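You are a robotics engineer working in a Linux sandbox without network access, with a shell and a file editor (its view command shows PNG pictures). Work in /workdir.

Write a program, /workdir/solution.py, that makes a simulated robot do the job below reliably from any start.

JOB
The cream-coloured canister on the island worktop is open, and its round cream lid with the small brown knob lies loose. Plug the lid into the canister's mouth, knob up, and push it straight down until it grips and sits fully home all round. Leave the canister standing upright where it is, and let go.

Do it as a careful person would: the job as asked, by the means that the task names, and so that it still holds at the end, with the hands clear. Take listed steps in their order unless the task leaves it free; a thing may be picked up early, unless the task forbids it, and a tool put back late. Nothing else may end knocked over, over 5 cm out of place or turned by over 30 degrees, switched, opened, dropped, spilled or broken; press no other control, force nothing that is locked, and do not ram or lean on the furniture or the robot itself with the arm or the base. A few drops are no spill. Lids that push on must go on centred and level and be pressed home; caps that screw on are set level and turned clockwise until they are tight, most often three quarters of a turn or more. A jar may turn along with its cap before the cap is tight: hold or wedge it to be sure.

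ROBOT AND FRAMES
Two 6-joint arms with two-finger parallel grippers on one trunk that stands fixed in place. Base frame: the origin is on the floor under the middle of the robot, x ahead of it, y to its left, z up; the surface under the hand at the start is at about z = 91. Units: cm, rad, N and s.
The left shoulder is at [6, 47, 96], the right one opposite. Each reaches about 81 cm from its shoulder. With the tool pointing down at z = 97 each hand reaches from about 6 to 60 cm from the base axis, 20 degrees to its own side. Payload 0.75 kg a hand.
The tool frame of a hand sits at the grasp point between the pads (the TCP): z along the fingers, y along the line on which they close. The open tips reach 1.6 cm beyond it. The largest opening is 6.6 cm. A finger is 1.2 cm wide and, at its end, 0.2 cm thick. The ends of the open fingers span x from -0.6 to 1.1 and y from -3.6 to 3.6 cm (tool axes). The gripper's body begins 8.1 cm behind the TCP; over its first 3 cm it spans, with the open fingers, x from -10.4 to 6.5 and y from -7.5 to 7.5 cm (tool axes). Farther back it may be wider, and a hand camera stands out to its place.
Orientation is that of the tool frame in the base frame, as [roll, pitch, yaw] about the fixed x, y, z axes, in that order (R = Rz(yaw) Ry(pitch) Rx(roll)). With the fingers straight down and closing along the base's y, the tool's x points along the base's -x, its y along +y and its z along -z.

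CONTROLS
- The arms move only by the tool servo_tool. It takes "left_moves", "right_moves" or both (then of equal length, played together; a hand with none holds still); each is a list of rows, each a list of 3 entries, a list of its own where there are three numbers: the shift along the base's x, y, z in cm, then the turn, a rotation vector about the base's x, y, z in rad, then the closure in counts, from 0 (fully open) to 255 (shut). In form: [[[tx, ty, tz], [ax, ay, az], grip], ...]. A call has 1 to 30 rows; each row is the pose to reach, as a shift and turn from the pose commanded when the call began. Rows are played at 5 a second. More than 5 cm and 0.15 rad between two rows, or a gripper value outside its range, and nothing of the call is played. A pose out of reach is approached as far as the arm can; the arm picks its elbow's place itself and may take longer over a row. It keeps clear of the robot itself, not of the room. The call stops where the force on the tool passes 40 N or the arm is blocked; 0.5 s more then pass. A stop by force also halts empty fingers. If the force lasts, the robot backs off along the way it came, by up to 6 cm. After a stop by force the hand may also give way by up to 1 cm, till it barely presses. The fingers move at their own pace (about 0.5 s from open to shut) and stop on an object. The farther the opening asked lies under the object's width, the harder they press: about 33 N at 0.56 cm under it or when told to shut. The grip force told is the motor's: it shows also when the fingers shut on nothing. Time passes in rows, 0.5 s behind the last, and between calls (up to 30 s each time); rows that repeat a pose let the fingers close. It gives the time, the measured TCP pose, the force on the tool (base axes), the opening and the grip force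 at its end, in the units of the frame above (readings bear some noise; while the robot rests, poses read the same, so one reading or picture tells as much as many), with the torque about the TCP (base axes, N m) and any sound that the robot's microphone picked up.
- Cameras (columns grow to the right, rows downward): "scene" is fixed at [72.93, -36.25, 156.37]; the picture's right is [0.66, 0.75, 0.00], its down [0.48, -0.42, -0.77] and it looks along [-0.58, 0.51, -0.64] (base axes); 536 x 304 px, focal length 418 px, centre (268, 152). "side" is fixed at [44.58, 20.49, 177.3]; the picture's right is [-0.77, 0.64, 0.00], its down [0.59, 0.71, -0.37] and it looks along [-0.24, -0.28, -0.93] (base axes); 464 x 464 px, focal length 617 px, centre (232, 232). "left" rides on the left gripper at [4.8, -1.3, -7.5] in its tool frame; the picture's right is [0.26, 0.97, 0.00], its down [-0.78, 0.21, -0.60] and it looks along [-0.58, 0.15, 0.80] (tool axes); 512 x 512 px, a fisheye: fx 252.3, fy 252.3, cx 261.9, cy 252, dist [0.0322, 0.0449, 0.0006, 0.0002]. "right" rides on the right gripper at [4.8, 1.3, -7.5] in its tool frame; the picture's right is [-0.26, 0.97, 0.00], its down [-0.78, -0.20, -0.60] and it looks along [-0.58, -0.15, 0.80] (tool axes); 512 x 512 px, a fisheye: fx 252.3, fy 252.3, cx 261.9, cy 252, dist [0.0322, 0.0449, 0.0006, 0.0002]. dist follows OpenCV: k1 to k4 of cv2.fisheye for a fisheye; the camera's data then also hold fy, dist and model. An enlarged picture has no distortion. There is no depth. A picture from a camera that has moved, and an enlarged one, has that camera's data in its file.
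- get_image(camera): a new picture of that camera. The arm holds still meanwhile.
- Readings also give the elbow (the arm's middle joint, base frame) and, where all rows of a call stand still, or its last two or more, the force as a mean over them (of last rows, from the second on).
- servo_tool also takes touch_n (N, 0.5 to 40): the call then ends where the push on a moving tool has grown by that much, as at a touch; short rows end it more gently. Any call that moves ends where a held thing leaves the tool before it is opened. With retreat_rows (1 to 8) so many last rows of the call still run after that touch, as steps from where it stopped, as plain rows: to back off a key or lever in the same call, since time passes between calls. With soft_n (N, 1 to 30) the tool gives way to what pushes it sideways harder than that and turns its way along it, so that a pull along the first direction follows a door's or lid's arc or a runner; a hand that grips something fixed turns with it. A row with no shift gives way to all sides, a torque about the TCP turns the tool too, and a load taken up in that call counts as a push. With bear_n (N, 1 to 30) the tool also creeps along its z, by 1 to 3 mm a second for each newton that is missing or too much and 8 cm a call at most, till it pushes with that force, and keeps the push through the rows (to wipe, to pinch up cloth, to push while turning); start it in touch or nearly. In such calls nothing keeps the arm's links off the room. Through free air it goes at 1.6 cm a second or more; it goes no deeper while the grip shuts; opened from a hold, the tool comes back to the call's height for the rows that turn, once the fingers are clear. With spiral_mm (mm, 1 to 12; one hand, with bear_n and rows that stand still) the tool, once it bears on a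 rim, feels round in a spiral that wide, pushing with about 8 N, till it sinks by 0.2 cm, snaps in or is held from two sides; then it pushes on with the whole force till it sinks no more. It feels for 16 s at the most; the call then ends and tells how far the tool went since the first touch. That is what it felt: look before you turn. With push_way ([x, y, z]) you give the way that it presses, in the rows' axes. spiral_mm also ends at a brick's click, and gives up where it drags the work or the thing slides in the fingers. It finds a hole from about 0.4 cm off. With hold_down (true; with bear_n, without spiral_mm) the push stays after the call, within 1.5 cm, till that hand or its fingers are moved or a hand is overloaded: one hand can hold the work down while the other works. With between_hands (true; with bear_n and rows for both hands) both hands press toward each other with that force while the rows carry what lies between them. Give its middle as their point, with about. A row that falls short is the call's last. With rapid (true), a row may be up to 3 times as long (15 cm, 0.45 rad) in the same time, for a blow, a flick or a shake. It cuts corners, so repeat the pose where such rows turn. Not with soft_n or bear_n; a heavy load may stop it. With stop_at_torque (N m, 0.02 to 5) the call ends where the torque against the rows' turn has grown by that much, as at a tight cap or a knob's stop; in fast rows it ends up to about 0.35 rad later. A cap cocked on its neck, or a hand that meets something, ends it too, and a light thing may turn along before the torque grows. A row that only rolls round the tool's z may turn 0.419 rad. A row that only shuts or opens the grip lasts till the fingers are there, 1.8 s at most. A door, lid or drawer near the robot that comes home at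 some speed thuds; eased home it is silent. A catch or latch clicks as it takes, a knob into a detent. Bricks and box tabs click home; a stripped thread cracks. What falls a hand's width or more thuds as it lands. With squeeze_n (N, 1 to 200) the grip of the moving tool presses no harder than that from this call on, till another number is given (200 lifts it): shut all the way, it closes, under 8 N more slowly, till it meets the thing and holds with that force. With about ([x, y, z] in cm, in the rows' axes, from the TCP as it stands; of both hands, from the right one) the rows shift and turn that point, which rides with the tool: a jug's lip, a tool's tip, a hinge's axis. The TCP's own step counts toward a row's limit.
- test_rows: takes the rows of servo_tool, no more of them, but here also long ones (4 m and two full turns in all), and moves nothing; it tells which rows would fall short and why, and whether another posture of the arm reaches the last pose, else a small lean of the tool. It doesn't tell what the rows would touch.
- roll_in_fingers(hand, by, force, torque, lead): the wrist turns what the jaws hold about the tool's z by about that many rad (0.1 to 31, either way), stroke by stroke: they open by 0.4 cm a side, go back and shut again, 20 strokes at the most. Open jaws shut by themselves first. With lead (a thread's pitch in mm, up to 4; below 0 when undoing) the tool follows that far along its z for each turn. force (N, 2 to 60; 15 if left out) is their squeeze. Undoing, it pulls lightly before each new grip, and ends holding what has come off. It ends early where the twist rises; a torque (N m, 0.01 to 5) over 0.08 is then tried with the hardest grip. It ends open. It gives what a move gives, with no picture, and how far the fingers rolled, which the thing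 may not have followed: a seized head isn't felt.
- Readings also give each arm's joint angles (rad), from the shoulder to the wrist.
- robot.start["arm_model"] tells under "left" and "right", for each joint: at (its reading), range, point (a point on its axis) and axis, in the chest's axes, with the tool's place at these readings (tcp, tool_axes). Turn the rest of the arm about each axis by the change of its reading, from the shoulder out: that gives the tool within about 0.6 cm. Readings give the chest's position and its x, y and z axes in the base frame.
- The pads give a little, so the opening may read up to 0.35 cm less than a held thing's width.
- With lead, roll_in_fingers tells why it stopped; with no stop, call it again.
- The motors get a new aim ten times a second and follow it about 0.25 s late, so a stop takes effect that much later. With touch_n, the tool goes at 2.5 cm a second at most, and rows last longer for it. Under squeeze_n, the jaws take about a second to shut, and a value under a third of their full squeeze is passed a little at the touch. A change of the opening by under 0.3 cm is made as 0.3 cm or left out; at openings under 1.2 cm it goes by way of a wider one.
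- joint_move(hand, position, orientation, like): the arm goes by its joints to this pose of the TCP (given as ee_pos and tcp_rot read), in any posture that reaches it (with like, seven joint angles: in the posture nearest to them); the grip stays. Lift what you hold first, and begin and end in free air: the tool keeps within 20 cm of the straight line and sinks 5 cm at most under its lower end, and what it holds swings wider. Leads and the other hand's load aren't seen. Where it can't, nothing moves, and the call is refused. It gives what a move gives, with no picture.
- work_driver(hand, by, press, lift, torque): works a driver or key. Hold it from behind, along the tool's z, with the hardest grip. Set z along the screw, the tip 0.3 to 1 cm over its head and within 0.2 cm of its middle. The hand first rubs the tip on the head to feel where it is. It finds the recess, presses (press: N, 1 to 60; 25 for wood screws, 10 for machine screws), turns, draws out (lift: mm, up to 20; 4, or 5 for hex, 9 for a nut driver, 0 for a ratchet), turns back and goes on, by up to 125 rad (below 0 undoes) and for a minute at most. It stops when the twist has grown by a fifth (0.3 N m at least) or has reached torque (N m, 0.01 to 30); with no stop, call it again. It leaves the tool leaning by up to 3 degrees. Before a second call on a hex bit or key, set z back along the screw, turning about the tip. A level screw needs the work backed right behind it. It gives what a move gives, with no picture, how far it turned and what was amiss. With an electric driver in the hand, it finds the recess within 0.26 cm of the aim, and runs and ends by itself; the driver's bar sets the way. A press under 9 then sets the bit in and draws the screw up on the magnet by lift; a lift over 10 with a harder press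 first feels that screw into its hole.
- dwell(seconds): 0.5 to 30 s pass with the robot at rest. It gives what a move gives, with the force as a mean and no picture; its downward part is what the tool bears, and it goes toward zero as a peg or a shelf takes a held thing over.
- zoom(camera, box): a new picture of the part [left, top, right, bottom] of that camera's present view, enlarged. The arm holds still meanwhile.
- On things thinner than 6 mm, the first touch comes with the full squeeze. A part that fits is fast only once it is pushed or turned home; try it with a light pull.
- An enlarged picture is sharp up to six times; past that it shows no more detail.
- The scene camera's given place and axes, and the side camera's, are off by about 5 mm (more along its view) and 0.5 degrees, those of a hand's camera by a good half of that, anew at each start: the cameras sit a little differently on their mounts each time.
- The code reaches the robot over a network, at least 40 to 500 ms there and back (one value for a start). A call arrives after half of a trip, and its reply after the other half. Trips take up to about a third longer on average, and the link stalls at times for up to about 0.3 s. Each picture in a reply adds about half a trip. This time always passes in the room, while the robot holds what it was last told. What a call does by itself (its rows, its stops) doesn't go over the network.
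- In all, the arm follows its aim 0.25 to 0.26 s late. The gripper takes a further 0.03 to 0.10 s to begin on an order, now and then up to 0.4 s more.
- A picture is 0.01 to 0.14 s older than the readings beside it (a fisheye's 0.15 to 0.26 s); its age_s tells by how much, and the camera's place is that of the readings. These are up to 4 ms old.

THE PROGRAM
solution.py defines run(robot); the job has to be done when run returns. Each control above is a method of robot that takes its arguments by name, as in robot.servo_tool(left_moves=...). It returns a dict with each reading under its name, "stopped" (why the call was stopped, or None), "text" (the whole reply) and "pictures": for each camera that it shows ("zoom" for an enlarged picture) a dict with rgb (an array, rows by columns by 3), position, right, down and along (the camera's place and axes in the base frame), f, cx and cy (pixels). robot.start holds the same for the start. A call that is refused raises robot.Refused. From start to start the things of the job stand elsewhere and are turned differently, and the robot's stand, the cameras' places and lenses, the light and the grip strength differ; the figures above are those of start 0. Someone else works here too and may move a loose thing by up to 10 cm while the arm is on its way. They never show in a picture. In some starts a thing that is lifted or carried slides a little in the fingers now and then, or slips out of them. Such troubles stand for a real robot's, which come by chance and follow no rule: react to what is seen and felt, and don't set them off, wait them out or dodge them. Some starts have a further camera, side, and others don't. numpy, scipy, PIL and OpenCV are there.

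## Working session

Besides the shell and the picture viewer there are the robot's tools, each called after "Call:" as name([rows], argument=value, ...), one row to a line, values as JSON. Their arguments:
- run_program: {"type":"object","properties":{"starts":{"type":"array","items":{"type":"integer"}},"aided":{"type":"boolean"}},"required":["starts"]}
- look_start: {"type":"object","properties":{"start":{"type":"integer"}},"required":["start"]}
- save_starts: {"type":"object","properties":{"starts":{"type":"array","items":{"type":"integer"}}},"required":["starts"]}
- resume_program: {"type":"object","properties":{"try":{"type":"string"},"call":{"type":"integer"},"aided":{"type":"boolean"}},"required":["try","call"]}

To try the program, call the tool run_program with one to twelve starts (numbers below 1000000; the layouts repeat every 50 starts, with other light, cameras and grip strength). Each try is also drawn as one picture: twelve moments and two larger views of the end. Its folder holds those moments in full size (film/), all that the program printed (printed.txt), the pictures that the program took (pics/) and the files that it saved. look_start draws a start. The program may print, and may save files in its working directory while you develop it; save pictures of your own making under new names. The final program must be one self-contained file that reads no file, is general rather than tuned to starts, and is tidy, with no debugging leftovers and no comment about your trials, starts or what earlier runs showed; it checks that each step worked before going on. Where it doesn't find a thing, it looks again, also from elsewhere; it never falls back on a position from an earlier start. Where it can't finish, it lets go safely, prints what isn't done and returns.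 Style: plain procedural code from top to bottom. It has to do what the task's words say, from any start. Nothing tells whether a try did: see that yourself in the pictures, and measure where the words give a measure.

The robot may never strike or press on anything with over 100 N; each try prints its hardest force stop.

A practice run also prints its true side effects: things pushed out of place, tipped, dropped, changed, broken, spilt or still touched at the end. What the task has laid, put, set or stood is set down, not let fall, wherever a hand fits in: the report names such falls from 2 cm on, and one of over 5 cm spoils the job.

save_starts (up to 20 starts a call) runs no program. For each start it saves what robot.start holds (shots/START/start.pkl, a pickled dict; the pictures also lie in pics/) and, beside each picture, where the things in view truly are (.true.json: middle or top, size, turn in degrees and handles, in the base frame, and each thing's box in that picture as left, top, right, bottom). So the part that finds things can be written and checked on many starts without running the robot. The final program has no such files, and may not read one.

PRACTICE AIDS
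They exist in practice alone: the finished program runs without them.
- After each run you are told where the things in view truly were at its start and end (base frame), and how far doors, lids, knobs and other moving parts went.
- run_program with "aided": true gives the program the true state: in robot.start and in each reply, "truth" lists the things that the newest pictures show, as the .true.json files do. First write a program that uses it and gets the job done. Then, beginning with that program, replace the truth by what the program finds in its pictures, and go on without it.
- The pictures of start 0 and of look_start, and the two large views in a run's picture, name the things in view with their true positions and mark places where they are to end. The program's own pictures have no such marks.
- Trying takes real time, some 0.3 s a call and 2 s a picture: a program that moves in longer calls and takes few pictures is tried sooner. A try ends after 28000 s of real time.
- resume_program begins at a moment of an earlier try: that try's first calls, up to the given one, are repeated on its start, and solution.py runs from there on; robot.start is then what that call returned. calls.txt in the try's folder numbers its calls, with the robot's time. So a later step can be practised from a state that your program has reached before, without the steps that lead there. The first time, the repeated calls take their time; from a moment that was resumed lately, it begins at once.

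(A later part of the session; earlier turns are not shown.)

Call:
run_program(starts=[0,2,5,18,21,27,34,41], aided=true)

```text
start 0: the program ran to its end; ended at 90 s after 78 calls; force stops 0; side effects: none; picture: runs/012_start0/film.png
truly, at the start (base frame, cm): canister middle [41.3, -8.8, 97.7], turned -125.0 degrees; lid middle [40.0, 12.0, 93.2], turned 180.0 degrees; candied orange slice middle [65.0, -6.1, 97.1], turned 80.0 degrees; candied orange slice middle [66.0, -10.3, 96.3], turned -53.0 degrees; candied orange slice middle [70.0, -14.4, 96.1], turned -92.0 degrees; candied orange slice middle [70.0, -8.5, 95.6], turned -118.0 degrees
truly, at the end (base frame, cm): canister middle [41.2, -9.0, 97.7], turned -125.0 degrees; lid middle [41.2, -9.0, 105.3], turned 156.0 degrees; candied orange slice middle [65.0, -6.1, 97.1], turned 80.0 degrees; candied orange slice middle [66.0, -10.3, 96.3], turned -53.0 degrees; candied orange slice middle [70.0, -14.4, 96.1], turned -92.0 degrees; candied orange slice middle [70.0, -8.5, 95.6], turned -118.0 degrees; candied orange slice middle [71.9, -4.8, 95.6], turned 175.0 degrees; white plate middle [73.1, -8.7, 96.4], turned 180.0 degrees; candied orange slice middle [73.5, -10.6, 95.6], turned -26.0 degrees; candied orange slice middle [74.8, -15.5, 96.2], turned -161.0 degrees; candied orange slice middle [76.8, -2.6, 96.3], turned 110.0 degrees; candied orange slice middle [77.8, -7.6, 95.6], turned 41.0 degrees
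truly, parts that move: kitchen scale tare button slides from 0 (shut) to 2 (open) mm: -0 at the start, -0 to -0 on the way, -0 at the end
plan left 40.0 [31.7 12.4 95.4]
standoff 11.8 left span37.6 F [3.3, -2.7, 6.3] w 6.59 lid [40.0, 12.0, 93.2] 0 can [41.3, -8.8, 97.7] 0 
grip 21.1 left span38.5 F [-6.1, 7.7, 1.1] w 2.0 lid [40.1, 12.1, 93.2] 0 can [41.3, -8.8, 97.7] 0 
carried 24.6 left span35.6 F [10.6, -12.7, -0.3] w 2.0 lid [32.5, 11.7, 96.9] 1 can [41.3, -8.8, 97.7] 0 
down 29.5 left span33.5 F [-0.2, 2.6, 13.4] w 2.0 lid [32.2, 12.1, 93.2] 0 can [41.3, -8.8, 97.7] 0 
off 32.5 left span33.1 F [9.7, -12.1, -1.1] w 6.59 lid [32.3, 12.2, 93.2] 0 can [41.3, -8.8, 97.7] 0 
plan right 40.0 None
standoff 43.9 right span51.9 F [0.3, 5.0, 6.8] w 6.59 lid [32.3, 12.2, 93.2] 0 can [41.3, -8.8, 97.7] 0 
grip 54.7 right span53.8 F [-6.3, -12.6, 5.4] w 1.96 lid [32.8, 12.2, 93.2] 0 can [41.3, -8.8, 97.7] 0 
risen 57.4 right span55.4 F [-0.2, 0.1, -9.8] w 1.96 lid [30.8, 7.4, 105.3] 2 can [41.3, -8.8, 97.7] 0 
over 59.9 right span51.1 F [14.3, 15.4, 8.7] w 1.96 lid [42.2, -8.2, 111.1] 3 can [41.3, -8.8, 97.7] 0 
low 68.2 right span48.8 F [-3.9, -4.4, -7.4] w 1.96 lid [41.2, -8.9, 108.1] 2 can [41.3, -8.8, 97.7] 0 
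lower 76.2 right span48.3 F [13.3, 12.7, 7.2] w 1.96 lid [41.2, -8.7, 107.1] 2 can [41.3, -8.8, 97.7] 0 
in 0.1 [-0.1   0.01  0.12] 77.1 right span48.1 F [12.9, 15.6, 6.8] w 1.96 lid [41.2, -8.8, 106.8] 2 can [41.3, -8.8, 97.7] 0 
in -0.4 [-0.02 -0.05 -0.43] 78.5 right span47.6 F [6.1, 8.4, 6.2] w 1.96 lid [41.2, -8.8, 106.2] 2 can [41.3, -8.8, 97.7] 0 
in -0.9 [ 0.02 -0.06 -0.83] 79.6 right span47.4 F [2.9, 4.1, 6.6] w 1.96 lid [41.3, -8.8, 105.9] 2 can [41.3, -8.8, 97.7] 0 
pressed 1.0 82.3 right span46.9 F [6.3, 7.9, 12.8] w 1.96 lid [41.3, -8.8, 105.3] 1 can [41.3, -8.8, 97.8] 0 snap
more 83.2 right span46.7 F [6.3, 6.7, 16.3] w 1.96 lid [41.3, -8.8, 105.3] 1 can [41.3, -8.8, 97.8] 0 
eased 84.5 right span46.8 F [-10.2, -9.9, -6.0] w 1.96 lid [41.2, -9.0, 105.3] 0 can [41.2, -9.0, 97.8] 0 
open 86.6 right span46.8 F [0.3, 1.7, 3.0] w 6.59 lid [41.2, -9.0, 105.3] 0 can [41.2, -9.0, 97.7] 0 
off 88.1 right span47.7 F [1.6, 1.4, -9.2] w 6.59 lid [41.2, -9.0, 105.3] 0 can [41.2, -9.0, 97.7] 0

start 2: the program ran to its end; ended at 65 s after 57 calls; force stops 0; side effects: none; picture: runs/012_start2/film.png
truly, at the start (base frame, cm): canister middle [44.9, -9.7, 97.7], turned 106.0 degrees; lid middle [55.0, 17.0, 93.2], turned 180.0 degrees
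truly, at the end (base frame, cm): canister middle [44.9, -9.7, 97.7], turned 106.0 degrees; lid middle [44.9, -9.7, 105.3], turned 157.0 degrees; candied orange slice middle [80.0, -1.1, 97.1], turned 80.0 degrees; candied orange slice middle [81.2, -0.5, 96.4], turned 18.0 degrees
plan left 64.0 None
standoff 12.3 left span37.4 F [3.5, 1.5, 7.2] w 6.61 lid [55.0, 17.0, 93.2] 0 can [44.9, -9.7, 97.7] 0 
grip 26.5 left span39.5 F [6.6, -6.5, 0.3] w 2.02 lid [55.2, 17.5, 93.2] 0 can [44.9, -9.7, 97.7] 0 
risen 29.3 left span46.1 F [-1.1, 0.0, -9.7] w 2.02 lid [55.4, 17.3, 108.8] 1 can [44.9, -9.7, 97.7] 0 
over 32.7 left span56.8 F [-13.8, 21.7, -10.0] w 1.96 lid [45.4, -10.0, 111.9] 2 can [44.9, -9.7, 97.7] 0 
low 42.1 left span55.1 F [12.5, -16.8, 2.5] w 1.96 lid [44.8, -9.7, 108.0] 1 can [44.9, -9.7, 97.7] 0 
lower 51.6 left span54.8 F [-1.1, 3.1, -7.0] w 1.96 lid [44.8, -9.8, 107.2] 1 can [44.9, -9.7, 97.7] 0 
in 0.1 [-0.08 -0.09  0.17] 52.8 left span54.7 F [11.8, -19.5, 4.1] w 1.96 lid [44.8, -9.8, 106.9] 1 can [44.9, -9.7, 97.7] 0 
in -0.4 [ 0.03  0.08 -0.41] 54.2 left span54.5 F [7.9, -11.6, 6.1] w 1.96 lid [45.0, -9.6, 106.3] 1 can [44.9, -9.7, 97.8] 0 
in -0.9 [-0.04  0.01 -0.96] 55.4 left span54.2 F [4.9, -5.9, 5.5] w 1.96 lid [44.9, -9.6, 105.7] 0 can [44.9, -9.7, 97.7] 0 
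pressed 0.5 57.6 left span54.0 F [7.3, -8.4, 7.0] w 1.96 lid [44.9, -9.7, 105.3] 1 can [44.9, -9.7, 97.8] 0 snap
more 58.5 left span53.9 F [6.6, -7.1, 9.5] w 1.96 lid [44.9, -9.7, 105.3] 0 can [44.9, -9.7, 97.8] 0 
eased 59.9 left span53.9 F [-4.2, 5.1, -1.4] w 1.96 lid [44.9, -9.7, 105.3] 0 can [44.9, -9.7, 97.7] 0 
open 61.7 left span54.0 F [1.5, 0.3, 1.6] w 6.61 lid [44.9, -9.7, 105.3] 0 can [44.9, -9.7, 97.7] 0 
off 63.1 left span50.9 F [11.2, -15.7, 2.6] w 6.61 lid [44.9, -9.7, 105.3] 0 can [44.9, -9.7, 97.7] 0

start 5: the program ran to its end; ended at 47 s after 56 calls; force stops 0; side effects: none; picture: runs/012_start5/film.png
truly, at the start (base frame, cm): canister middle [42.0, -27.1, 97.7], turned 93.0 degrees; wooden tray middle [49.8, 74.5, 94.1], turned -90.0 degrees; lid middle [50.0, 7.0, 93.2], turned 180.0 degrees
truly, at the end (base frame, cm): canister middle [42.1, -27.2, 97.7], turned 92.0 degrees; lid middle [42.1, -27.2, 105.3], turned 158.0 degrees; candied orange slice middle [76.0, -15.3, 96.3], turned -53.0 degrees; candied orange slice middle [75.0, -11.1, 97.1], turned 80.0 degrees
truly, parts that move: kitchen scale tare button slides from 0 (shut) to 2 (open) mm: -0 at the start, -0 to -0 on the way, -0 at the end
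plan right 52.0 None
standoff 6.8 right span51.4 F [1.7, 2.7, 5.8] w 6.6 lid [50.0, 7.0, 93.2] 0 can [42.0, -27.1, 97.7] 0 
grip 14.2 right span54.7 F [-7.1, -11.8, 1.9] w 1.97 lid [50.0, 7.0, 93.2] 0 can [42.0, -27.1, 97.7] 0 
risen 16.5 right span56.0 F [2.0, 3.8, -7.6] w 1.97 lid [46.8, 3.5, 107.3] 2 can [42.0, -27.1, 97.7] 0 
over 19.7 right span39.7 F [10.9, 7.1, 3.9] w 1.97 lid [42.4, -26.9, 113.0] 3 can [42.0, -27.1, 97.7] 0 
low 31.0 right span36.4 F [8.3, 6.0, 2.5] w 1.97 lid [42.0, -27.2, 107.9] 1 can [42.0, -27.1, 97.7] 0 
lower 37.1 right span35.9 F [-2.1, 1.3, 0.7] w 1.97 lid [42.0, -27.0, 107.2] 1 can [42.0, -27.1, 97.7] 0 
in 0.1 [ 0.11  0.05 -0.02] 38.0 right span35.6 F [-0.2, 2.4, 8.7] w 1.97 lid [42.2, -27.0, 106.7] 0 can [42.0, -27.1, 97.7] 0 
in -0.4 [ 0.02 -0.11 -0.46] 38.8 right span35.4 F [4.8, 5.1, 5.7] w 1.97 lid [42.0, -27.2, 106.3] 1 can [42.0, -27.1, 97.7] 0 
in -0.9 [ 0.11 -0.11 -0.96] 39.8 right span34.9 F [0.7, -0.4, 5.6] w 1.97 lid [42.1, -27.2, 105.8] 1 can [42.1, -27.2, 97.7] 0 
pressed 1.0 41.6 right span34.3 F [2.8, 0.7, 11.8] w 1.97 lid [42.2, -27.2, 105.3] 1 can [42.1, -27.2, 97.8] 0 snap
more 42.4 right span34.1 F [4.1, 0.4, 16.6] w 1.97 lid [42.3, -27.1, 105.3] 1 can [42.2, -27.2, 97.8] 1 
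eased 43.6 right span34.3 F [-5.6, -2.9, -2.8] w 1.97 lid [42.1, -27.2, 105.3] 0 can [42.1, -27.2, 97.8] 0 
open 45.6 right span34.3 F [0.0, -0.2, 1.6] w 6.6 lid [42.1, -27.2, 105.3] 0 can [42.1, -27.2, 97.7] 0 
off 46.8 right span35.0 F [1.9, 1.3, -7.5] w 6.6 lid [42.1, -27.2, 105.3] 0 can [42.1, -27.2, 97.7] 0

start 18: the program ran to its end; ended at 24 s after 18 calls; force stops 1, the hardest at 40 N; side effects: none; picture: runs/012_start18/film.png
truly, at the start (base frame, cm): canister middle [47.4, -9.3, 97.7], turned -140.0 degrees; lid middle [55.0, 7.0, 93.2], turned 180.0 degrees
truly, at the end (base frame, cm): canister middle [47.4, -9.3, 97.7], turned -140.0 degrees; lid middle [55.2, 6.7, 93.2], turned -179.0 degrees; candied orange slice middle [80.0, -11.1, 97.1], turned 80.0 degrees; white plate middle [88.1, -13.7, 96.4], turned 180.0 degrees; kitchen scale tare button middle [73.9, 44.0, 92.9], slid to -0.0 (shut 0.0, open 0.2); candied orange slice middle [89.8, -20.4, 96.2], turned -161.0 degrees
truly, parts that move: kitchen scale tare button slides from 0 (shut) to 2 (open) mm: -0 at the start, -0 to -0 on the way, -0 at the end
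plan left 40.0 [46.7 10.3 95.4]
standoff 11.5 left span50.5 F [6.8, -5.7, 4.8] w 6.6 lid [55.0, 7.0, 93.2] 0 can [47.4, -9.3, 97.7] 0 
SETBACK a move was stopped: stopped in row 2 (left hand): the force on the tool passed its limit at 40 N (the readings are from after the stop); the commanded pose is now the measured one

start 21: the program ran to its end; ended at 48 s after 56 calls; force stops 0; side effects: none; picture: runs/012_start21/film.png
truly, at the start (base frame, cm): canister middle [53.8, -6.5, 97.7], turned -22.0 degrees; lid middle [45.0, 12.0, 93.2], turned 180.0 degrees
truly, at the end (base frame, cm): canister middle [54.3, -6.9, 97.7], turned -21.0 degrees; lid middle [54.3, -6.9, 105.3], turned 163.0 degrees; candied orange slice middle [70.0, -6.1, 97.1], turned 80.0 degrees; candied orange slice middle [71.0, -10.3, 96.3], turned -53.0 degrees; candied orange slice middle [71.2, -5.5, 96.4], turned 18.0 degrees; candied orange slice middle [75.0, -14.4, 96.1], turned -92.0 degrees; candied orange slice middle [75.0, -8.4, 95.6], turned -118.0 degrees; candied orange slice middle [76.9, -4.8, 95.6], turned 175.0 degrees; white plate middle [78.1, -8.7, 96.4], turned 180.0 degrees; candied orange slice middle [78.5, -10.6, 95.6], turned -26.0 degrees; candied orange slice middle [79.8, -15.4, 96.2], turned -161.0 degrees; candied orange slice middle [81.8, -2.5, 96.3], turned 110.0 degrees; candied orange slice middle [82.8, -7.6, 95.6], turned 41.0 degrees
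truly, parts that move: kitchen scale tare button slides from 0 (shut) to 2 (open) mm: -0 at the start, -0 to -0 on the way, -0 at the end
plan right 58.0 None
standoff 10.6 right span50.3 F [-0.3, 1.2, 6.7] w 6.59 lid [45.0, 12.0, 93.2] 0 can [53.8, -6.5, 97.7] 0 
grip 22.9 right span54.1 F [3.3, 2.3, 0.9] w 1.97 lid [45.1, 11.9, 93.2] 0 can [53.8, -6.5, 97.7] 0 
risen 25.2 right span56.0 F [-0.1, 3.5, -8.6] w 1.97 lid [43.1, 8.8, 108.1] 1 can [53.8, -6.5, 97.7] 0 
over 27.4 right span53.4 F [18.5, 16.5, 5.9] w 1.97 lid [54.3, -6.1, 111.1] 3 can [53.8, -6.5, 97.7] 0 
low 32.8 right span51.6 F [18.3, 13.8, 3.9] w 1.97 lid [53.8, -6.4, 108.1] 3 can [53.8, -6.5, 97.7] 0 
lower 39.0 right span51.2 F [-2.4, -2.8, 2.5] w 1.97 lid [53.7, -6.6, 107.3] 6 can [53.8, -6.5, 97.7] 0 
in 0.1 [-0.03  0.18  0.45] 40.0 right span51.1 F [-2.2, 0.3, 4.7] w 1.97 lid [53.7, -6.4, 107.2] 6 can [53.8, -6.5, 97.8] 0 
in -0.4 [0.06 0.01 0.25] 40.9 right span50.9 F [2.1, 2.2, 10.7] w 1.97 lid [53.8, -6.5, 107.0] 3 can [53.9, -6.6, 97.9] 1 
in -0.9 [-0.04  0.05 -1.41] 41.9 right span50.4 F [-0.3, 1.2, 6.6] w 2.0 lid [53.9, -6.6, 105.5] 2 can [53.9, -6.6, 97.7] 0 
pressed 0.5 43.3 right span50.3 F [2.0, 1.5, 11.6] w 2.0 lid [53.9, -6.5, 105.3] 1 can [53.9, -6.6, 97.8] 0 snap
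more 44.0 right span50.2 F [1.3, 4.4, 13.8] w 2.0 lid [53.9, -6.5, 105.3] 1 can [53.9, -6.5, 97.8] 0 
eased 45.2 right span50.2 F [-3.6, -2.7, 6.4] w 2.0 lid [53.9, -6.5, 105.3] 1 can [53.9, -6.5, 97.8] 0 
open 46.8 right span50.2 F [-2.9, -2.6, 6.3] w 6.53 lid [52.9, -5.4, 105.7] 7 can [53.4, -6.0, 98.2] 6 
off 48.0 right span48.0 F [15.2, 10.5, 2.0] w 6.59 lid [54.3, -6.9, 105.3] 0 can [54.3, -6.9, 97.7] 0

start 27: the program ran to its end; ended at 84 s after 82 calls; force stops 0; side effects: none; picture: runs/012_start27/film.png
truly, at the start (base frame, cm): canister middle [41.8, -10.3, 97.7], turned -111.0 degrees; lid middle [45.0, 12.0, 93.2], turned 180.0 degrees
truly, at the end (base frame, cm): canister middle [41.8, -10.4, 97.7], turned -111.0 degrees; lid middle [41.8, -10.4, 105.3], turned 174.0 degrees; candied orange slice middle [70.0, -6.1, 97.1], turned 80.0 degrees; candied orange slice middle [71.0, -10.3, 96.3], turned -53.0 degrees; candied orange slice middle [71.2, -5.5, 96.4], turned 18.0 degrees; candied orange slice middle [75.0, -14.4, 96.1], turned -92.0 degrees; candied orange slice middle [75.0, -8.5, 95.6], turned -118.0 degrees; candied orange slice middle [76.9, -4.8, 95.6], turned 175.0 degrees; white plate middle [78.1, -8.7, 96.4], turned 180.0 degrees; candied orange slice middle [78.5, -10.6, 95.6], turned -26.0 degrees; candied orange slice middle [79.8, -15.5, 96.2], turned -161.0 degrees
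truly, parts that move: kitchen scale tare button slides from 0 (shut) to 2 (open) mm: -0 at the start, -0 to -0 on the way, -0 at the end
plan left 40.0 [36.7 10.3 95.4]
standoff 11.1 left span40.6 F [6.2, -3.6, 4.7] w 6.6 lid [45.0, 12.0, 93.2] 0 can [41.8, -10.3, 97.7] 0 
grip 27.0 left span41.8 F [1.0, -3.7, 15.1] w 3.99 lid [45.7, 12.6, 93.2] 0 can [41.8, -10.3, 97.7] 0 
carried 30.1 left span39.5 F [10.6, -11.1, -0.3] w 1.96 lid [37.5, 10.2, 94.7] 2 can [41.8, -10.3, 97.7] 0 
down 34.2 left span38.0 F [-9.8, 10.8, 5.2] w 1.99 lid [37.2, 10.0, 93.2] 0 can [41.8, -10.3, 97.7] 0 
off 36.6 left span37.5 F [9.5, -9.7, -0.5] w 6.57 lid [36.3, 9.3, 93.2] 0 can [41.8, -10.3, 97.7] 0 
plan right 40.0 None
standoff 47.0 right span52.0 F [0.4, 2.9, 7.0] w 6.6 lid [36.3, 9.3, 93.2] 0 can [41.8, -10.3, 97.7] 0 
grip 56.6 right span53.2 F [6.8, 12.7, 7.0] w 1.99 lid [36.2, 9.5, 93.2] 0 can [41.8, -10.3, 97.7] 0 
risen 58.9 right span56.0 F [1.8, 2.3, -8.9] w 1.99 lid [33.9, 5.9, 107.3] 1 can [41.8, -10.3, 97.7] 0 
over 61.1 right span50.5 F [13.5, 14.9, 8.0] w 1.99 lid [42.1, -9.5, 111.5] 3 can [41.8, -10.3, 97.7] 0 
low 67.9 right span47.9 F [8.8, 7.6, 0.0] w 1.99 lid [41.8, -10.4, 108.1] 2 can [41.8, -10.3, 97.7] 0 
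lower 74.0 right span47.4 F [11.4, 12.5, 3.7] w 1.99 lid [41.8, -10.2, 107.0] 2 can [41.8, -10.3, 97.7] 0 
in 0.1 [-0.11 -0.04 -0.03] 74.8 right span47.1 F [12.9, 14.1, 5.5] w 1.99 lid [41.7, -10.4, 106.6] 2 can [41.8, -10.3, 97.7] 0 
in -0.4 [-0.06 -0.06 -0.63] 76.0 right span46.7 F [6.9, 7.0, 5.8] w 1.99 lid [41.8, -10.4, 106.0] 2 can [41.8, -10.3, 97.7] 0 
in -0.9 [-0.1  -0.02 -0.99] 77.0 right span46.4 F [1.6, 1.9, 3.4] w 1.99 lid [41.7, -10.4, 105.7] 2 can [41.8, -10.3, 97.7] 0 
pressed 1.0 79.0 right span45.9 F [8.5, 7.6, 14.0] w 1.99 lid [41.8, -10.3, 105.3] 0 can [41.8, -10.3, 97.7] 0 snap
more 79.8 right span45.7 F [7.1, 6.0, 14.8] w 1.99 lid [41.8, -10.3, 105.3] 0 can [41.8, -10.3, 97.7] 0 
eased 81.0 right span45.9 F [-5.5, -7.2, -4.4] w 1.99 lid [41.7, -10.4, 105.3] 1 can [41.7, -10.4, 97.8] 1 
open 82.2 right span45.9 F [-5.0, -4.8, -0.8] w 6.55 lid [42.2, -10.7, 105.5] 2 can [42.0, -10.5, 97.9] 2 
off 83.6 right span46.7 F [0.2, 2.0, -8.1] w 6.58 lid [41.8, -10.4, 105.3] 0 can [41.8, -10.4, 97.7] 0

start 34: the program ran to its end; ended at 9 s after 8 calls; force stops 0; side effects: none; picture: runs/012_start34/film.png
truly, at the start (base frame, cm): canister middle [61.2, -24.8, 97.7], turned 129.0 degrees; wooden tray middle [54.8, 74.5, 94.1], turned -90.0 degrees
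truly, at the end (base frame, cm): canister middle [61.2, -24.8, 97.7], turned 129.0 degrees
plan right 58.0 None
SETBACK a move was refused: row 13 steps farther than a row can; nothing moved

start 41: the program ran to its end; ended at 54 s after 57 calls; force stops 0; side effects: none; picture: runs/012_start41/film.png
truly, at the start (base frame, cm): canister middle [61.9, -15.5, 97.7], turned -32.0 degrees; lid middle [50.0, 12.0, 93.2], turned 180.0 degrees; wooden tray middle [49.8, 79.5, 94.1], turned -90.0 degrees
truly, at the end (base frame, cm): canister middle [61.8, -15.5, 97.7], turned -32.0 degrees; lid middle [61.8, -15.5, 105.3], turned 154.0 degrees; candied orange slice middle [76.0, -10.3, 96.3], turned -53.0 degrees; candied orange slice middle [75.0, -6.1, 97.1], turned 80.0 degrees; candied orange slice middle [76.2, -5.5, 96.4], turned 18.0 degrees; candied orange slice middle [80.0, -14.4, 96.1], turned -92.0 degrees; candied orange slice middle [80.0, -8.5, 95.6], turned -118.0 degrees; candied orange slice middle [83.5, -10.6, 95.6], turned -26.0 degrees; white plate middle [83.1, -8.7, 96.4], turned 180.0 degrees; candied orange slice middle [84.8, -15.5, 96.2], turned -161.0 degrees; candied orange slice middle [81.9, -4.8, 95.6], turned 175.0 degrees; candied orange slice middle [87.8, -7.6, 95.6], turned 41.0 degrees; candied orange slice middle [86.8, -2.6, 96.3], turned 110.0 degrees
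truly, parts that move: kitchen scale tare button slides from 0 (shut) to 2 (open) mm: -0 at the start, -0 to -0 on the way, -0 at the end
plan right 64.0 None
standoff 8.8 right span51.1 F [1.2, 3.6, 6.2] w 6.61 lid [50.0, 12.0, 93.2] 0 can [61.9, -15.5, 97.7] 0 
grip 20.9 right span55.5 F [4.8, 4.8, 0.3] w 1.96 lid [48.8, 12.7, 93.2] 0 can [61.9, -15.5, 97.7] 0 
risen 23.3 right span56.2 F [0.7, -0.6, -9.1] w 1.96 lid [46.7, 9.0, 108.0] 1 can [61.9, -15.5, 97.7] 0 
over 26.4 right span53.2 F [20.6, 13.3, 5.1] w 1.96 lid [61.9, -14.3, 111.9] 2 can [61.9, -15.5, 97.7] 0 
low 35.2 right span51.2 F [19.9, 9.7, 1.7] w 1.96 lid [61.9, -15.4, 108.0] 1 can [61.9, -15.5, 97.7] 0 
lower 42.0 right span50.9 F [-16.8, -9.1, -5.2] w 1.96 lid [61.9, -15.6, 106.9] 0 can [61.9, -15.5, 97.7] 0 
in 0.1 [0.08 0.09 0.27] 43.0 right span50.8 F [7.6, 3.2, 2.1] w 1.96 lid [62.0, -15.4, 107.0] 1 can [61.9, -15.5, 97.7] 0 
in -0.4 [-0.03  0.06 -0.46] 44.1 right span50.4 F [10.9, 6.4, 3.5] w 1.96 lid [61.8, -15.4, 106.3] 1 can [61.8, -15.5, 97.7] 0 
in -0.9 [-0.03 -0.06 -0.79] 45.1 right span50.2 F [4.3, 1.3, 5.4] w 1.96 lid [61.8, -15.5, 106.0] 1 can [61.8, -15.5, 97.7] 0 
pressed 1.5 48.3 right span49.6 F [6.8, 4.4, 7.9] w 1.96 lid [61.8, -15.5, 105.3] 0 can [61.8, -15.5, 97.8] 0 snap
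more 49.1 right span49.5 F [10.6, 3.3, 11.6] w 1.96 lid [61.8, -15.5, 105.3] 0 can [61.8, -15.5, 97.7] 0 
eased 50.4 right span49.8 F [-5.4, -3.2, -1.2] w 1.96 lid [61.8, -15.6, 105.3] 0 can [61.8, -15.5, 97.8] 0 
open 51.4 right span49.8 F [-5.2, -4.6, -0.4] w 6.58 lid [61.8, -15.5, 105.3] 0 can [61.8, -15.5, 97.7] 0 
off 52.7 right span47.2 F [15.4, 8.9, 2.0] w 6.58 lid [61.8, -15.5, 105.3] 0 can [61.8, -15.5, 97.7] 0
```

```bash
cd /workdir; ls; ls runs; cat src/a_head.py; cat src/c_arm.py; cat src/z_aided.py
```

```text
an1.py
an2.py
an3.py
common.py
exp1.py
lib0.py
ls_starts.py
mont.py
my
pics
reach.py
runs
sheet.py
shots
solution.py
src
start0
tplan.py
004_start0
005_start0
006_start0
007_start0
008_start5
009_start44
010_start44
011_start44
012_start0
012_start18
012_start2
012_start21
012_start27
012_start34
012_start41
012_start5
"""Put the knobbed lid on the open canister and press it home.

Lengths are in cm and angles in rad, in the robot's base frame, unless said otherwise.
"""
import cv2
import numpy as np
from scipy import ndimage
from scipy.spatial.transform import Rotation

UP = np.array([0.0, 0.0, 1.0])
OTHER = {"left": "right", "right": "left"}

# The things. Profiles are (radius, height) pairs, with heights from the middle of the knob.
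TABLE_Z = 91.0
RIM_Z = TABLE_Z + 13.5
CAN_RADIUS = 5.3
MOUTH_RADIUS = 5.22
LID_RADIUS = 5.6
KNOB_RADIUS = 1.05
KNOB_HEIGHT = 3.85          # middle of the knob over the lower edge of the lid's skirt
SEAT_DEPTH = 1.4            # the skirt reaches so far under the rim when the lid is home
LID_PROFILE = np.array([[5.6, -3.85], [5.6, -3.72], [5.52, -2.3], [5.1, -1.85], [0.5, -1.25]])
KNOB_PROFILE = np.array([[0.5, -0.6], [0.98, -0.2], [1.05, 0.0], [0.98, 0.22], [0.6, 0.48], [0.1, 0.55]])

# The arms.
JOINTS = [0, 1, 3, 4, 5, 6]                                  # the joints that turn
JOINT_PLAY = np.array([4, 18, 12, 4, 5, 4]) * 1e-3           # half of the friction's dead band
KNOB_IN_TOOL = np.array([0.0, 0.0, 0.7])                     # where the pads hold the knob
MAX_SPAN = 57.5                                              # from shoulder to wrist
TRAVEL_Z = RIM_Z + KNOB_HEIGHT + 4.0                         # a held lid clears the canister
TILTS = np.radians([40, 46, 52, 58, 64])
SWINGS = np.radians([0, -15, 15, -30, 30, -45, 45])
OPEN, SHUT = 0, 255


class Setback(Exception):
    """A step did not work; the job goes on from a fresh look."""


def turn(vector):
    return Rotation.from_rotvec(vector).as_matrix()


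def turn_between(start, goal):
    return Rotation.from_matrix(goal @ start.T).as_rotvec()


def unit(vectors):
    return vectors / (np.linalg.norm(vectors, axis=-1, keepdims=True) + 1e-12)


# ---------------------------------------------------------------- arm geometry

def tool_pose(state, hand):
    reading = state["reading"]
    return (np.array(reading[hand + "_ee_pos"]),
            Rotation.from_euler("xyz", reading[hand + "_tcp_rot"]).as_matrix())


def shoulder(state, hand):
    return np.array(state["model"][hand]["point"][1]) + state["chest"]


def bearing(state, hand, point):
    """Direction and distance of a point from the shoulder, seen from above."""
    dx, dy = point[:2] - shoulder(state, hand)[:2]
    return np.arctan2(dy, dx), np.hypot(dx, dy)


def tool_axes(heading, tilt):
    """Fingers leaning from straight down toward the heading, and closing level."""
    along = np.array([np.sin(tilt) * np.cos(heading), np.sin(tilt) * np.sin(heading), -np.cos(tilt)])
    across = np.array([-np.sin(heading), np.cos(heading), 0.0])
    return np.column_stack([np.cross(across, along), across, along])


def forward(state, hand, angles):
    """Tool place, tool axes and Jacobian at these joint angles."""
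    model = state["model"][hand]
    axes, shift, lines = np.eye(3), state["chest"].copy(), []
    for joint, angle in zip(JOINTS, angles):
        axis, point = unit(np.array(model["axis"][joint])), np.array(model["point"][joint])
        lines.append((axes @ axis, axes @ point + shift))
        step = turn(axis * (angle - model["at"][joint]))
        shift = shift + axes @ (point - step @ point)
        axes = axes @ step
    place = axes @ model["tcp"] + shift
    jacobian = np.array([np.r_[np.cross(axis, place - point), axis] for axis, point in lines]).T
    return place, axes @ np.array(model["tool_axes"]).T, jacobian


def inverse(state, hand, place, axes):
    """Joint angles for a tool pose near the present one."""
    angles = np.array(state["reading"][hand + "_joint angles"])[JOINTS]
    weight = np.array([1, 1, 1, 20, 20, 20])
    for _ in range(20):
        at, at_axes, jacobian = forward(state, hand, angles)
        jacobian = jacobian * weight[:, None]
        error = np.r_[place - at, turn_between(at_axes, axes)] * weight
        step = np.linalg.solve(jacobian.T @ jacobian + 0.05 * np.eye(6), jacobian.T @ error)
        angles = angles + step / max(1.0, np.abs(step).max() / 0.3)
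        if np.abs(step).max() < 2e-5:
            break
    return angles


def swept(state, hand, start, goal, fractions):
    """Places and axes on the way between two poses, going round the shoulder."""
    (angle0, radius0), (angle1, radius1) = bearing(state, hand, start[0]), bearing(state, hand, goal[0])
    angle = angle0 + fractions * (angle1 - angle0)
    radius = radius0 + fractions * (radius1 - radius0)
    x, y, _ = shoulder(state, hand)
    places = np.column_stack([x + radius * np.cos(angle), y + radius * np.sin(angle),
                              start[0][2] + fractions * (goal[0][2] - start[0][2])])
    local0, local1 = turn(-angle0 * UP) @ start[1], turn(-angle1 * UP) @ goal[1]
    return places, turn(np.outer(angle, UP)) @ turn(np.outer(fractions, turn_between(local0, local1))) @ local0


def hand_length(state, hand):
    model = state["model"][hand]
    return np.linalg.norm(np.array(model["tcp"]) - model["point"][5])


def span(state, hand, pose):
    """How far the wrist is from the shoulder."""
    return np.linalg.norm(pose[0] - hand_length(state, hand) * pose[1][:, 2] - shoulder(state, hand))


def within_reach(state, hand, pose, limit):
    """The pose, drawn toward the shoulder at the same height till the span is within the limit."""
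    place, axes = pose
    inward = unit((shoulder(state, hand) - place) * [1, 1, 0])
    for _ in range(80):
        if span(state, hand, (place, axes)) <= limit:
            break
        place = place + 0.5 * inward
    return place, axes


def above(state, hand, pose):
    """The pose at travelling height from which the hand comes down to this one."""
    return within_reach(state, hand, (np.r_[pose[0][:2], max(TRAVEL_Z, pose[0][2])], pose[1]), MAX_SPAN - 1.5)


def holding_pose(knob, axes):
    return knob - axes @ KNOB_IN_TOOL, axes


def standoff(pose, distance):
    return pose[0] - distance * pose[1][:, 2] + 0.25 * distance * UP, pose[1]


def hover_pose(state, hand, can, tilt):
    axes = tool_axes(bearing(state, hand, can)[0], tilt)
    return np.r_[can[:2], TRAVEL_Z], axes


# ---------------------------------------------------------------- planning

def hand_outline():
    """Points on the open gripper and the wrist, in tool axes."""
    slices = [(1.6, -0.6, 0.6, 3.6), (-1.5, -1.5, 1.5, 4.8), (-5.0, -2.5, 2.5, 6.5), (-8.1, -10.4, 6.5, 7.5),
              (-11.1, -10.4, 6.5, 7.5), (-15.0, -4.5, 4.5, 4.5), (-20.0, -4.5, 4.5, 4.5)]
    return np.array([[x, y, z] for z, low, high, half in slices
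                     for x in np.linspace(low, high, 4) for y in np.linspace(-half, half, 5)])


HAND_OUTLINE = hand_outline()


def clearance(state, hand, start, goal, can):
    """Least distance of the gripper, the forearm and a held lid from the canister on this way."""
    places, axes = swept(state, hand, start, goal, np.linspace(0, 1, 7))
    wrists = places - hand_length(state, hand) * axes[:, :, 2]
    inward = unit((shoulder(state, hand) - wrists) * [1, 1, 0])
    forearm = np.concatenate([wrists + k * (inward - 0.15 * UP) for k in range(0, 31, 5)])
    gripper = (places[:, None] + HAND_OUTLINE @ axes.transpose(0, 2, 1)).reshape(-1, 3)
    skirt = places + axes @ KNOB_IN_TOOL - KNOB_HEIGHT * UP

    def distance(points, radius):
        beside = np.linalg.norm(points[:, :2] - can[:2], axis=1) - CAN_RADIUS - radius
        return np.maximum(beside, points[:, 2] - RIM_Z).min()

    return min(distance(gripper, 0.0), distance(forearm, 0.0) - 3.5, distance(skirt, LID_RADIUS))


def stretch_cost(state, hand, pose):
    length = span(state, hand, pose)
    return np.inf if length > MAX_SPAN else 0.4 * max(0.0, length - 54.0)


def closeness_cost(distance):
    return np.inf if distance < 0.8 else max(0.0, 4.0 - distance)


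def best_grip(state, hand, knob, can, tilts, to_place):
    """Cost and pose of the easiest grip on the knob; to_place, it must also reach over the canister."""
    best = np.inf, None
    for tilt in tilts:
        tilt_cost = 6.0 * (tilt - TILTS[0])
        if to_place:
            tilt_cost += stretch_cost(state, hand, hover_pose(state, hand, can, tilt))
        for swing in SWINGS:
            pose = holding_pose(knob, tool_axes(bearing(state, hand, knob)[0] + swing, tilt))
            cost = tilt_cost + 1.5 * abs(swing) + stretch_cost(state, hand, pose)
            if cost < best[0] and knob[2] < RIM_Z:
                cost += closeness_cost(min(clearance(state, hand, pose, above(state, hand, pose), can),
                                           clearance(state, hand, pose, standoff(pose, 6.0), can)))
            if cost < best[0]:
                best = cost, pose
    return best


def tilt_of(pose):
    return np.arccos(-pose[1][2, 2])


def plan(state, knob, can, spots):
    """The hand, its grip and where it sets the lid down for the other hand (None: on the canister)."""
    best = np.inf, None
    for hand in OTHER:
        cost, grip = best_grip(state, hand, knob, can, TILTS, True)
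        if cost < best[0]:
            best = cost, (hand, grip, None)
    placer = min(OTHER, key=lambda hand: bearing(state, hand, can)[1])
    for giver in OTHER:
        grips = [best_grip(state, giver, knob, can, [tilt], False) for tilt in TILTS]
        least = 2.0 + min(cost for cost, _ in grips)
        for spot in spots if least < best[0] else []:
            onward = 0.05 * np.linalg.norm(spot - knob) + best_grip(state, placer, spot, can, TILTS, True)[0]
            for tilt, (cost, grip) in zip(TILTS, grips):
                cost += 2.0 + onward
                if cost >= best[0]:
                    continue
                laying_cost, laying = best_grip(state, giver, spot, can, [tilt], False)
                cost += laying_cost - 6.0 * (tilt - TILTS[0])
                if cost < best[0] and knob[2] < RIM_Z:
                    cost += closeness_cost(clearance(state, giver, grip, laying, can))
                if cost < best[0]:
                    best = cost, (giver, grip, laying)
    if best[1] is None:
        raise Setback("there is no clear way to bring the lid to the canister")
    return best[1]


# ---------------------------------------------------------------- moving

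def play_rows(state, hand, shifts, turns):
    rows = [[shift.tolist(), rotation.tolist(), state["grip"][hand]] for shift, rotation in zip(shifts, turns)]
    try:
        reply = state["robot"].servo_tool(**{hand + "_moves": rows})
    except state["robot"].Refused as refusal:
        raise Setback(f"a move was refused: {refusal}")
    state["reading"] = reply
    state["snapped"] = state["snapped"] or "snap" in reply["text"]
    if reply["stopped"]:
        state["slack"][hand][:] = 0.0
        raise Setback(f"a move was stopped: {reply['stopped']}")


def travel(state, hand, goal, stride=2.4):
    """A smooth move that ends within a centimetre or so of the goal."""
    start = tool_pose(state, hand)
    distance = np.linalg.norm(goal[0] - start[0])
    angle = np.linalg.norm(turn_between(start[1], goal[1]))
    count = int(np.clip(np.ceil(max(distance / stride, angle / 0.06)), 2, 30))
    time = np.arange(1, count + 1) / count
    places, axes = swept(state, hand, start, goal, time - 0.5 * np.sin(2 * np.pi * time) / (2 * np.pi))
    play_rows(state, hand, places - start[0], Rotation.from_matrix(axes @ start[1].T).as_rotvec())
    places, axes = swept(state, hand, start, goal, np.array([max(0.0, 1.0 - 4.0 / (distance + 1e-6)), 1.0]))
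    last_stretch = inverse(state, hand, places[1], axes[1]) - inverse(state, hand, places[0], axes[0])
    state["slack"][hand] = np.clip(state["slack"][hand] * (distance < 4.0) + last_stretch / JOINT_PLAY, -1, 1)


def nudge(state, hand, goal):
    """A short move that also takes up the dead band of each joint that has to turn back."""
    angles = inverse(state, hand, *tool_pose(state, hand))
    jacobian = forward(state, hand, angles)[2]
    wanted = inverse(state, hand, *goal) - angles
    wanted[np.abs(wanted) * np.maximum(np.linalg.norm(jacobian[:3], axis=0), 5.0) < 0.025] = 0.0
    way = np.sign(wanted)
    order = wanted + np.abs(way) * (1.15 * way - state["slack"][hand]) * JOINT_PLAY * 0.5
    twist = jacobian @ order
    count = int(np.clip(np.ceil(max(np.linalg.norm(twist[:3]) / 0.7, np.linalg.norm(twist[3:]) / 0.04)), 1, 30))
    fractions = np.arange(1, count + 1) / count
    play_rows(state, hand, np.outer(fractions, twist[:3]), np.outer(fractions, twist[3:]))
    moved = inverse(state, hand, *tool_pose(state, hand)) - angles
    state["slack"][hand] = np.clip(state["slack"][hand] + (order - moved) / JOINT_PLAY, -1, 1)


def settle(state, hand, goal, tolerance, tries=6):
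    """Nudges till the readings are at the goal, to the tolerance sideways and twice that in height."""
    for _ in range(tries):
        place, axes = tool_pose(state, hand)
        error = goal[0] - place
        if (np.hypot(*error[:2]) < tolerance and abs(error[2]) < 2 * tolerance
                and np.linalg.norm(turn_between(axes, goal[1])) < 0.02):
            break
        nudge(state, hand, goal)


def set_grip(state, hand, grip):
    state["grip"][hand] = grip
    play_rows(state, hand, np.zeros((1, 3)), np.zeros((1, 3)))


def holds_knob(state, hand):
    return state["grip"][hand] == SHUT and 1.4 < state["reading"][hand + "_gripper_width"] < 2.5


def rise(state, hand):
    """Up to travelling height, unless the hand is there already."""
    pose = tool_pose(state, hand)
    if pose[0][2] < TRAVEL_Z - 1.5:
        travel(state, hand, above(state, hand, pose))


def park(state, hand):
    """Out of the other arm's way, high and in front of its own shoulder."""
    rise(state, hand)
    place = tool_pose(state, hand)[0]
    side = np.sign(shoulder(state, hand)[1])
    if side * place[1] < 36.0:
        goal = np.r_[shoulder(state, hand)[:2] + [26.0, -5.0 * side], TRAVEL_Z + 5.0]
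        travel(state, hand, (goal, tool_axes(bearing(state, hand, goal)[0], np.radians(25))), stride=3.0)


def lookout_pose(state, hand, point):
    """A pose from which the hand's camera looks down at the point, past the fingertips."""
    heading = bearing(state, hand, point)[0]
    axes = tool_axes(heading, np.radians(55))
    place = np.r_[point[:2] - 18.0 * np.array([np.cos(heading), np.sin(heading)]), RIM_Z + 15.0]
    return within_reach(state, hand, (place, axes), MAX_SPAN - 2.0)


import pickle
def proj(pic,P):
    d=np.atleast_2d(P)-pic['position']
    x,y,z=d@pic['right'],d@pic['down'],d@pic['along']
    if pic.get('model')=='fisheye':
        rr=np.hypot(x,y)+1e-9;t=np.arctan2(rr,z);k=pic['dist']
        td=t*(1+k[0]*t**2+k[1]*t**4+k[2]*t**6+k[3]*t**8)
        return np.column_stack([pic['cx']+pic['f']*td*x/rr,pic['cy']+pic['fy']*td*y/rr])
    return np.column_stack([pic['cx']+pic['f']*x/z,pic['cy']+pic['f']*y/z])
def run(robot):
    state={'robot':robot,'reading':robot.start,'model':robot.start['arm_model'],'chest':np.array(robot.start['chest position']),
       'slack':{h:np.zeros(6) for h in OTHER},'grip':{h:OPEN for h in OTHER},'snapped':False}
    T={};DATA=[]
    def upd(r):
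        for t in r.get('truth',[]):
            if t['name'] in('lid','canister'): T[t['name']]=t
    def knob(): upd(state['reading']);return np.array(T['lid']['handles'][0])-[0,0,.05]
    def can(): upd(state['reading']);return np.r_[T['canister']['centre'][:2],RIM_Z]
    def say(tag,h):
        r=state['reading'];upd(r)
        print(tag,r['t'],h,'span%.1f'%span(state,h,tool_pose(state,h)),'F',r[h+'_ft_force'],'w',r[h+'_gripper_width'],'lid',T['lid']['centre'],T['lid']['tilt'],'can',T['canister']['centre'],T['canister']['tilt'],r.get('heard',''))
    def shoot(tag,h,cams,P,half):
        pics={}
        for c in cams:
            if c not in robot.start['pictures']: continue
            if c in OTHER:
                r=robot.get_image(camera=c);pic=pics[c]=r['pictures'][c];upd(r)
                if c==h: continue
            else: pic=robot.start['pictures'][c]
            pts=proj(pic,P+half*unit(np.random.default_rng(0).normal(size=(200,3))))
            H,W=pic['rgb'].shape[:2];lo=np.maximum(pts.min(0),0);hi=np.minimum(pts.max(0),[W,H])
            try: r=robot.zoom(camera=c,box=[int(lo[0]),int(lo[1]),int(hi[0]),int(hi[1])])
            except robot.Refused as e: print(e);continue
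            pics[c+'_zoom']=r['pictures']['zoom'];upd(r)
        DATA.append(dict(tag=tag,hand=h,pics=pics,truth=dict(T),reading={k:v for k,v in state['reading'].items() if k!='pictures'}))
    def pick(h,grip):
        park(state,OTHER[h])
        rise(state,h);travel(state,h,above(state,h,standoff(grip,6)),3.0);travel(state,h,standoff(grip,6));say('standoff',h)
        shoot('standoff',h,[h],None,0)
        settle(state,h,standoff(holding_pose(knob(),grip[1]),2),0.2)
        shoot('near',h,[h],None,0)
        settle(state,h,holding_pose(knob(),grip[1]),0.1)
        set_grip(state,h,SHUT);say('grip',h);shoot('gripped',h,[h],None,0)
    try:
        upd(robot.start)
        if 'lid' not in T:
            travel(state,'left',lookout_pose(state,'left',np.array([50,10.,95])),3.0);upd(robot.get_image(camera='left'))
        if 'lid' not in T: print('no lid');return
        shoot('survey_lid',None,['scene','side'],knob()-[0,0,2],8)
        shoot('survey_can',None,['scene','side'],can(),8)
        for rounds in range(3):
            k=knob()
            spots=[np.array([x,y,k[2]]) for x in k[0]+np.arange(-8,9,2) for y in np.arange(-14,21,2.)]
            h,grip,lay=plan(state,k,can(),spots)
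            print('plan',h,np.degrees(tilt_of(grip)).round(),lay and lay[0].round(1))
            pick(h,grip)
            if lay is None: break
            p,R=tool_pose(state,h);z0=p[2]
            travel(state,h,(p+3*UP,R),1.2);travel(state,h,(np.r_[lay[0][:2],z0+2.5],lay[1]),1.6);say('carried',h)
            for z in (1.0,0.4,-0.1,-0.3): nudge(state,h,(np.r_[lay[0][:2],z0+z],lay[1]))
            say('down',h)
            set_grip(state,h,OPEN);travel(state,h,standoff(tool_pose(state,h),5));say('off',h)
            shoot('laid',h,[h],None,0);park(state,h)
        tilt=tilt_of(grip)
        rise(state,h);say('risen',h)
        travel(state,h,hover_pose(state,h,can(),tilt));say('over',h)
        travel(state,OTHER[h],lookout_pose(state,OTHER[h],can()),3.0)
        cams=[h,OTHER[h],'scene','side']
        shoot('high',h,cams,can()+3*UP,10)
        R=hover_pose(state,h,can(),tilt)[1]
        def goal(gap):
            c=np.array(T['lid']['centre']);upd(state['reading']);c=np.array(T['lid']['centre'])
            return tool_pose(state,h)[0]+can()+(gap+2.2)*UP-c,R
        settle(state,h,goal(1.4),0.1);say('low',h)
        shoot('low',h,cams,can()+2*UP,9)
        g=goal(0)
        settle(state,h,(g[0]+.5*UP,R),0.05);say('lower',h)
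        for z in (0.1,-0.4,-0.9):
            nudge(state,h,(g[0]+z*UP,R));say('in %.1f %s'%(z,(tool_pose(state,h)[0]-g[0]).round(2)),h)
        shoot('entered',h,cams[:2],can()+1*UP,9)
        pushed=0
        for i in range(14):
            play_rows(state,h,np.array([[0,0,-.5]]),np.zeros((1,3)));pushed+=.5
            if state['snapped']: break
        say('pressed %.1f'%pushed,h)
        play_rows(state,h,np.array([[0,0,-.5]]),np.zeros((1,3)));say('more',h)
        play_rows(state,h,np.outer([.33,.66,1],UP*pushed),np.zeros((3,3)));say('eased',h)
        set_grip(state,h,OPEN);say('open',h)
        travel(state,h,standoff(tool_pose(state,h),6));say('off',h)
        shoot('final',h,cams,can()+1*UP,9)
    except Setback as e:
        print('SETBACK',e)
    finally:
        pickle.dump(DATA,open('data.pkl','wb'))
```

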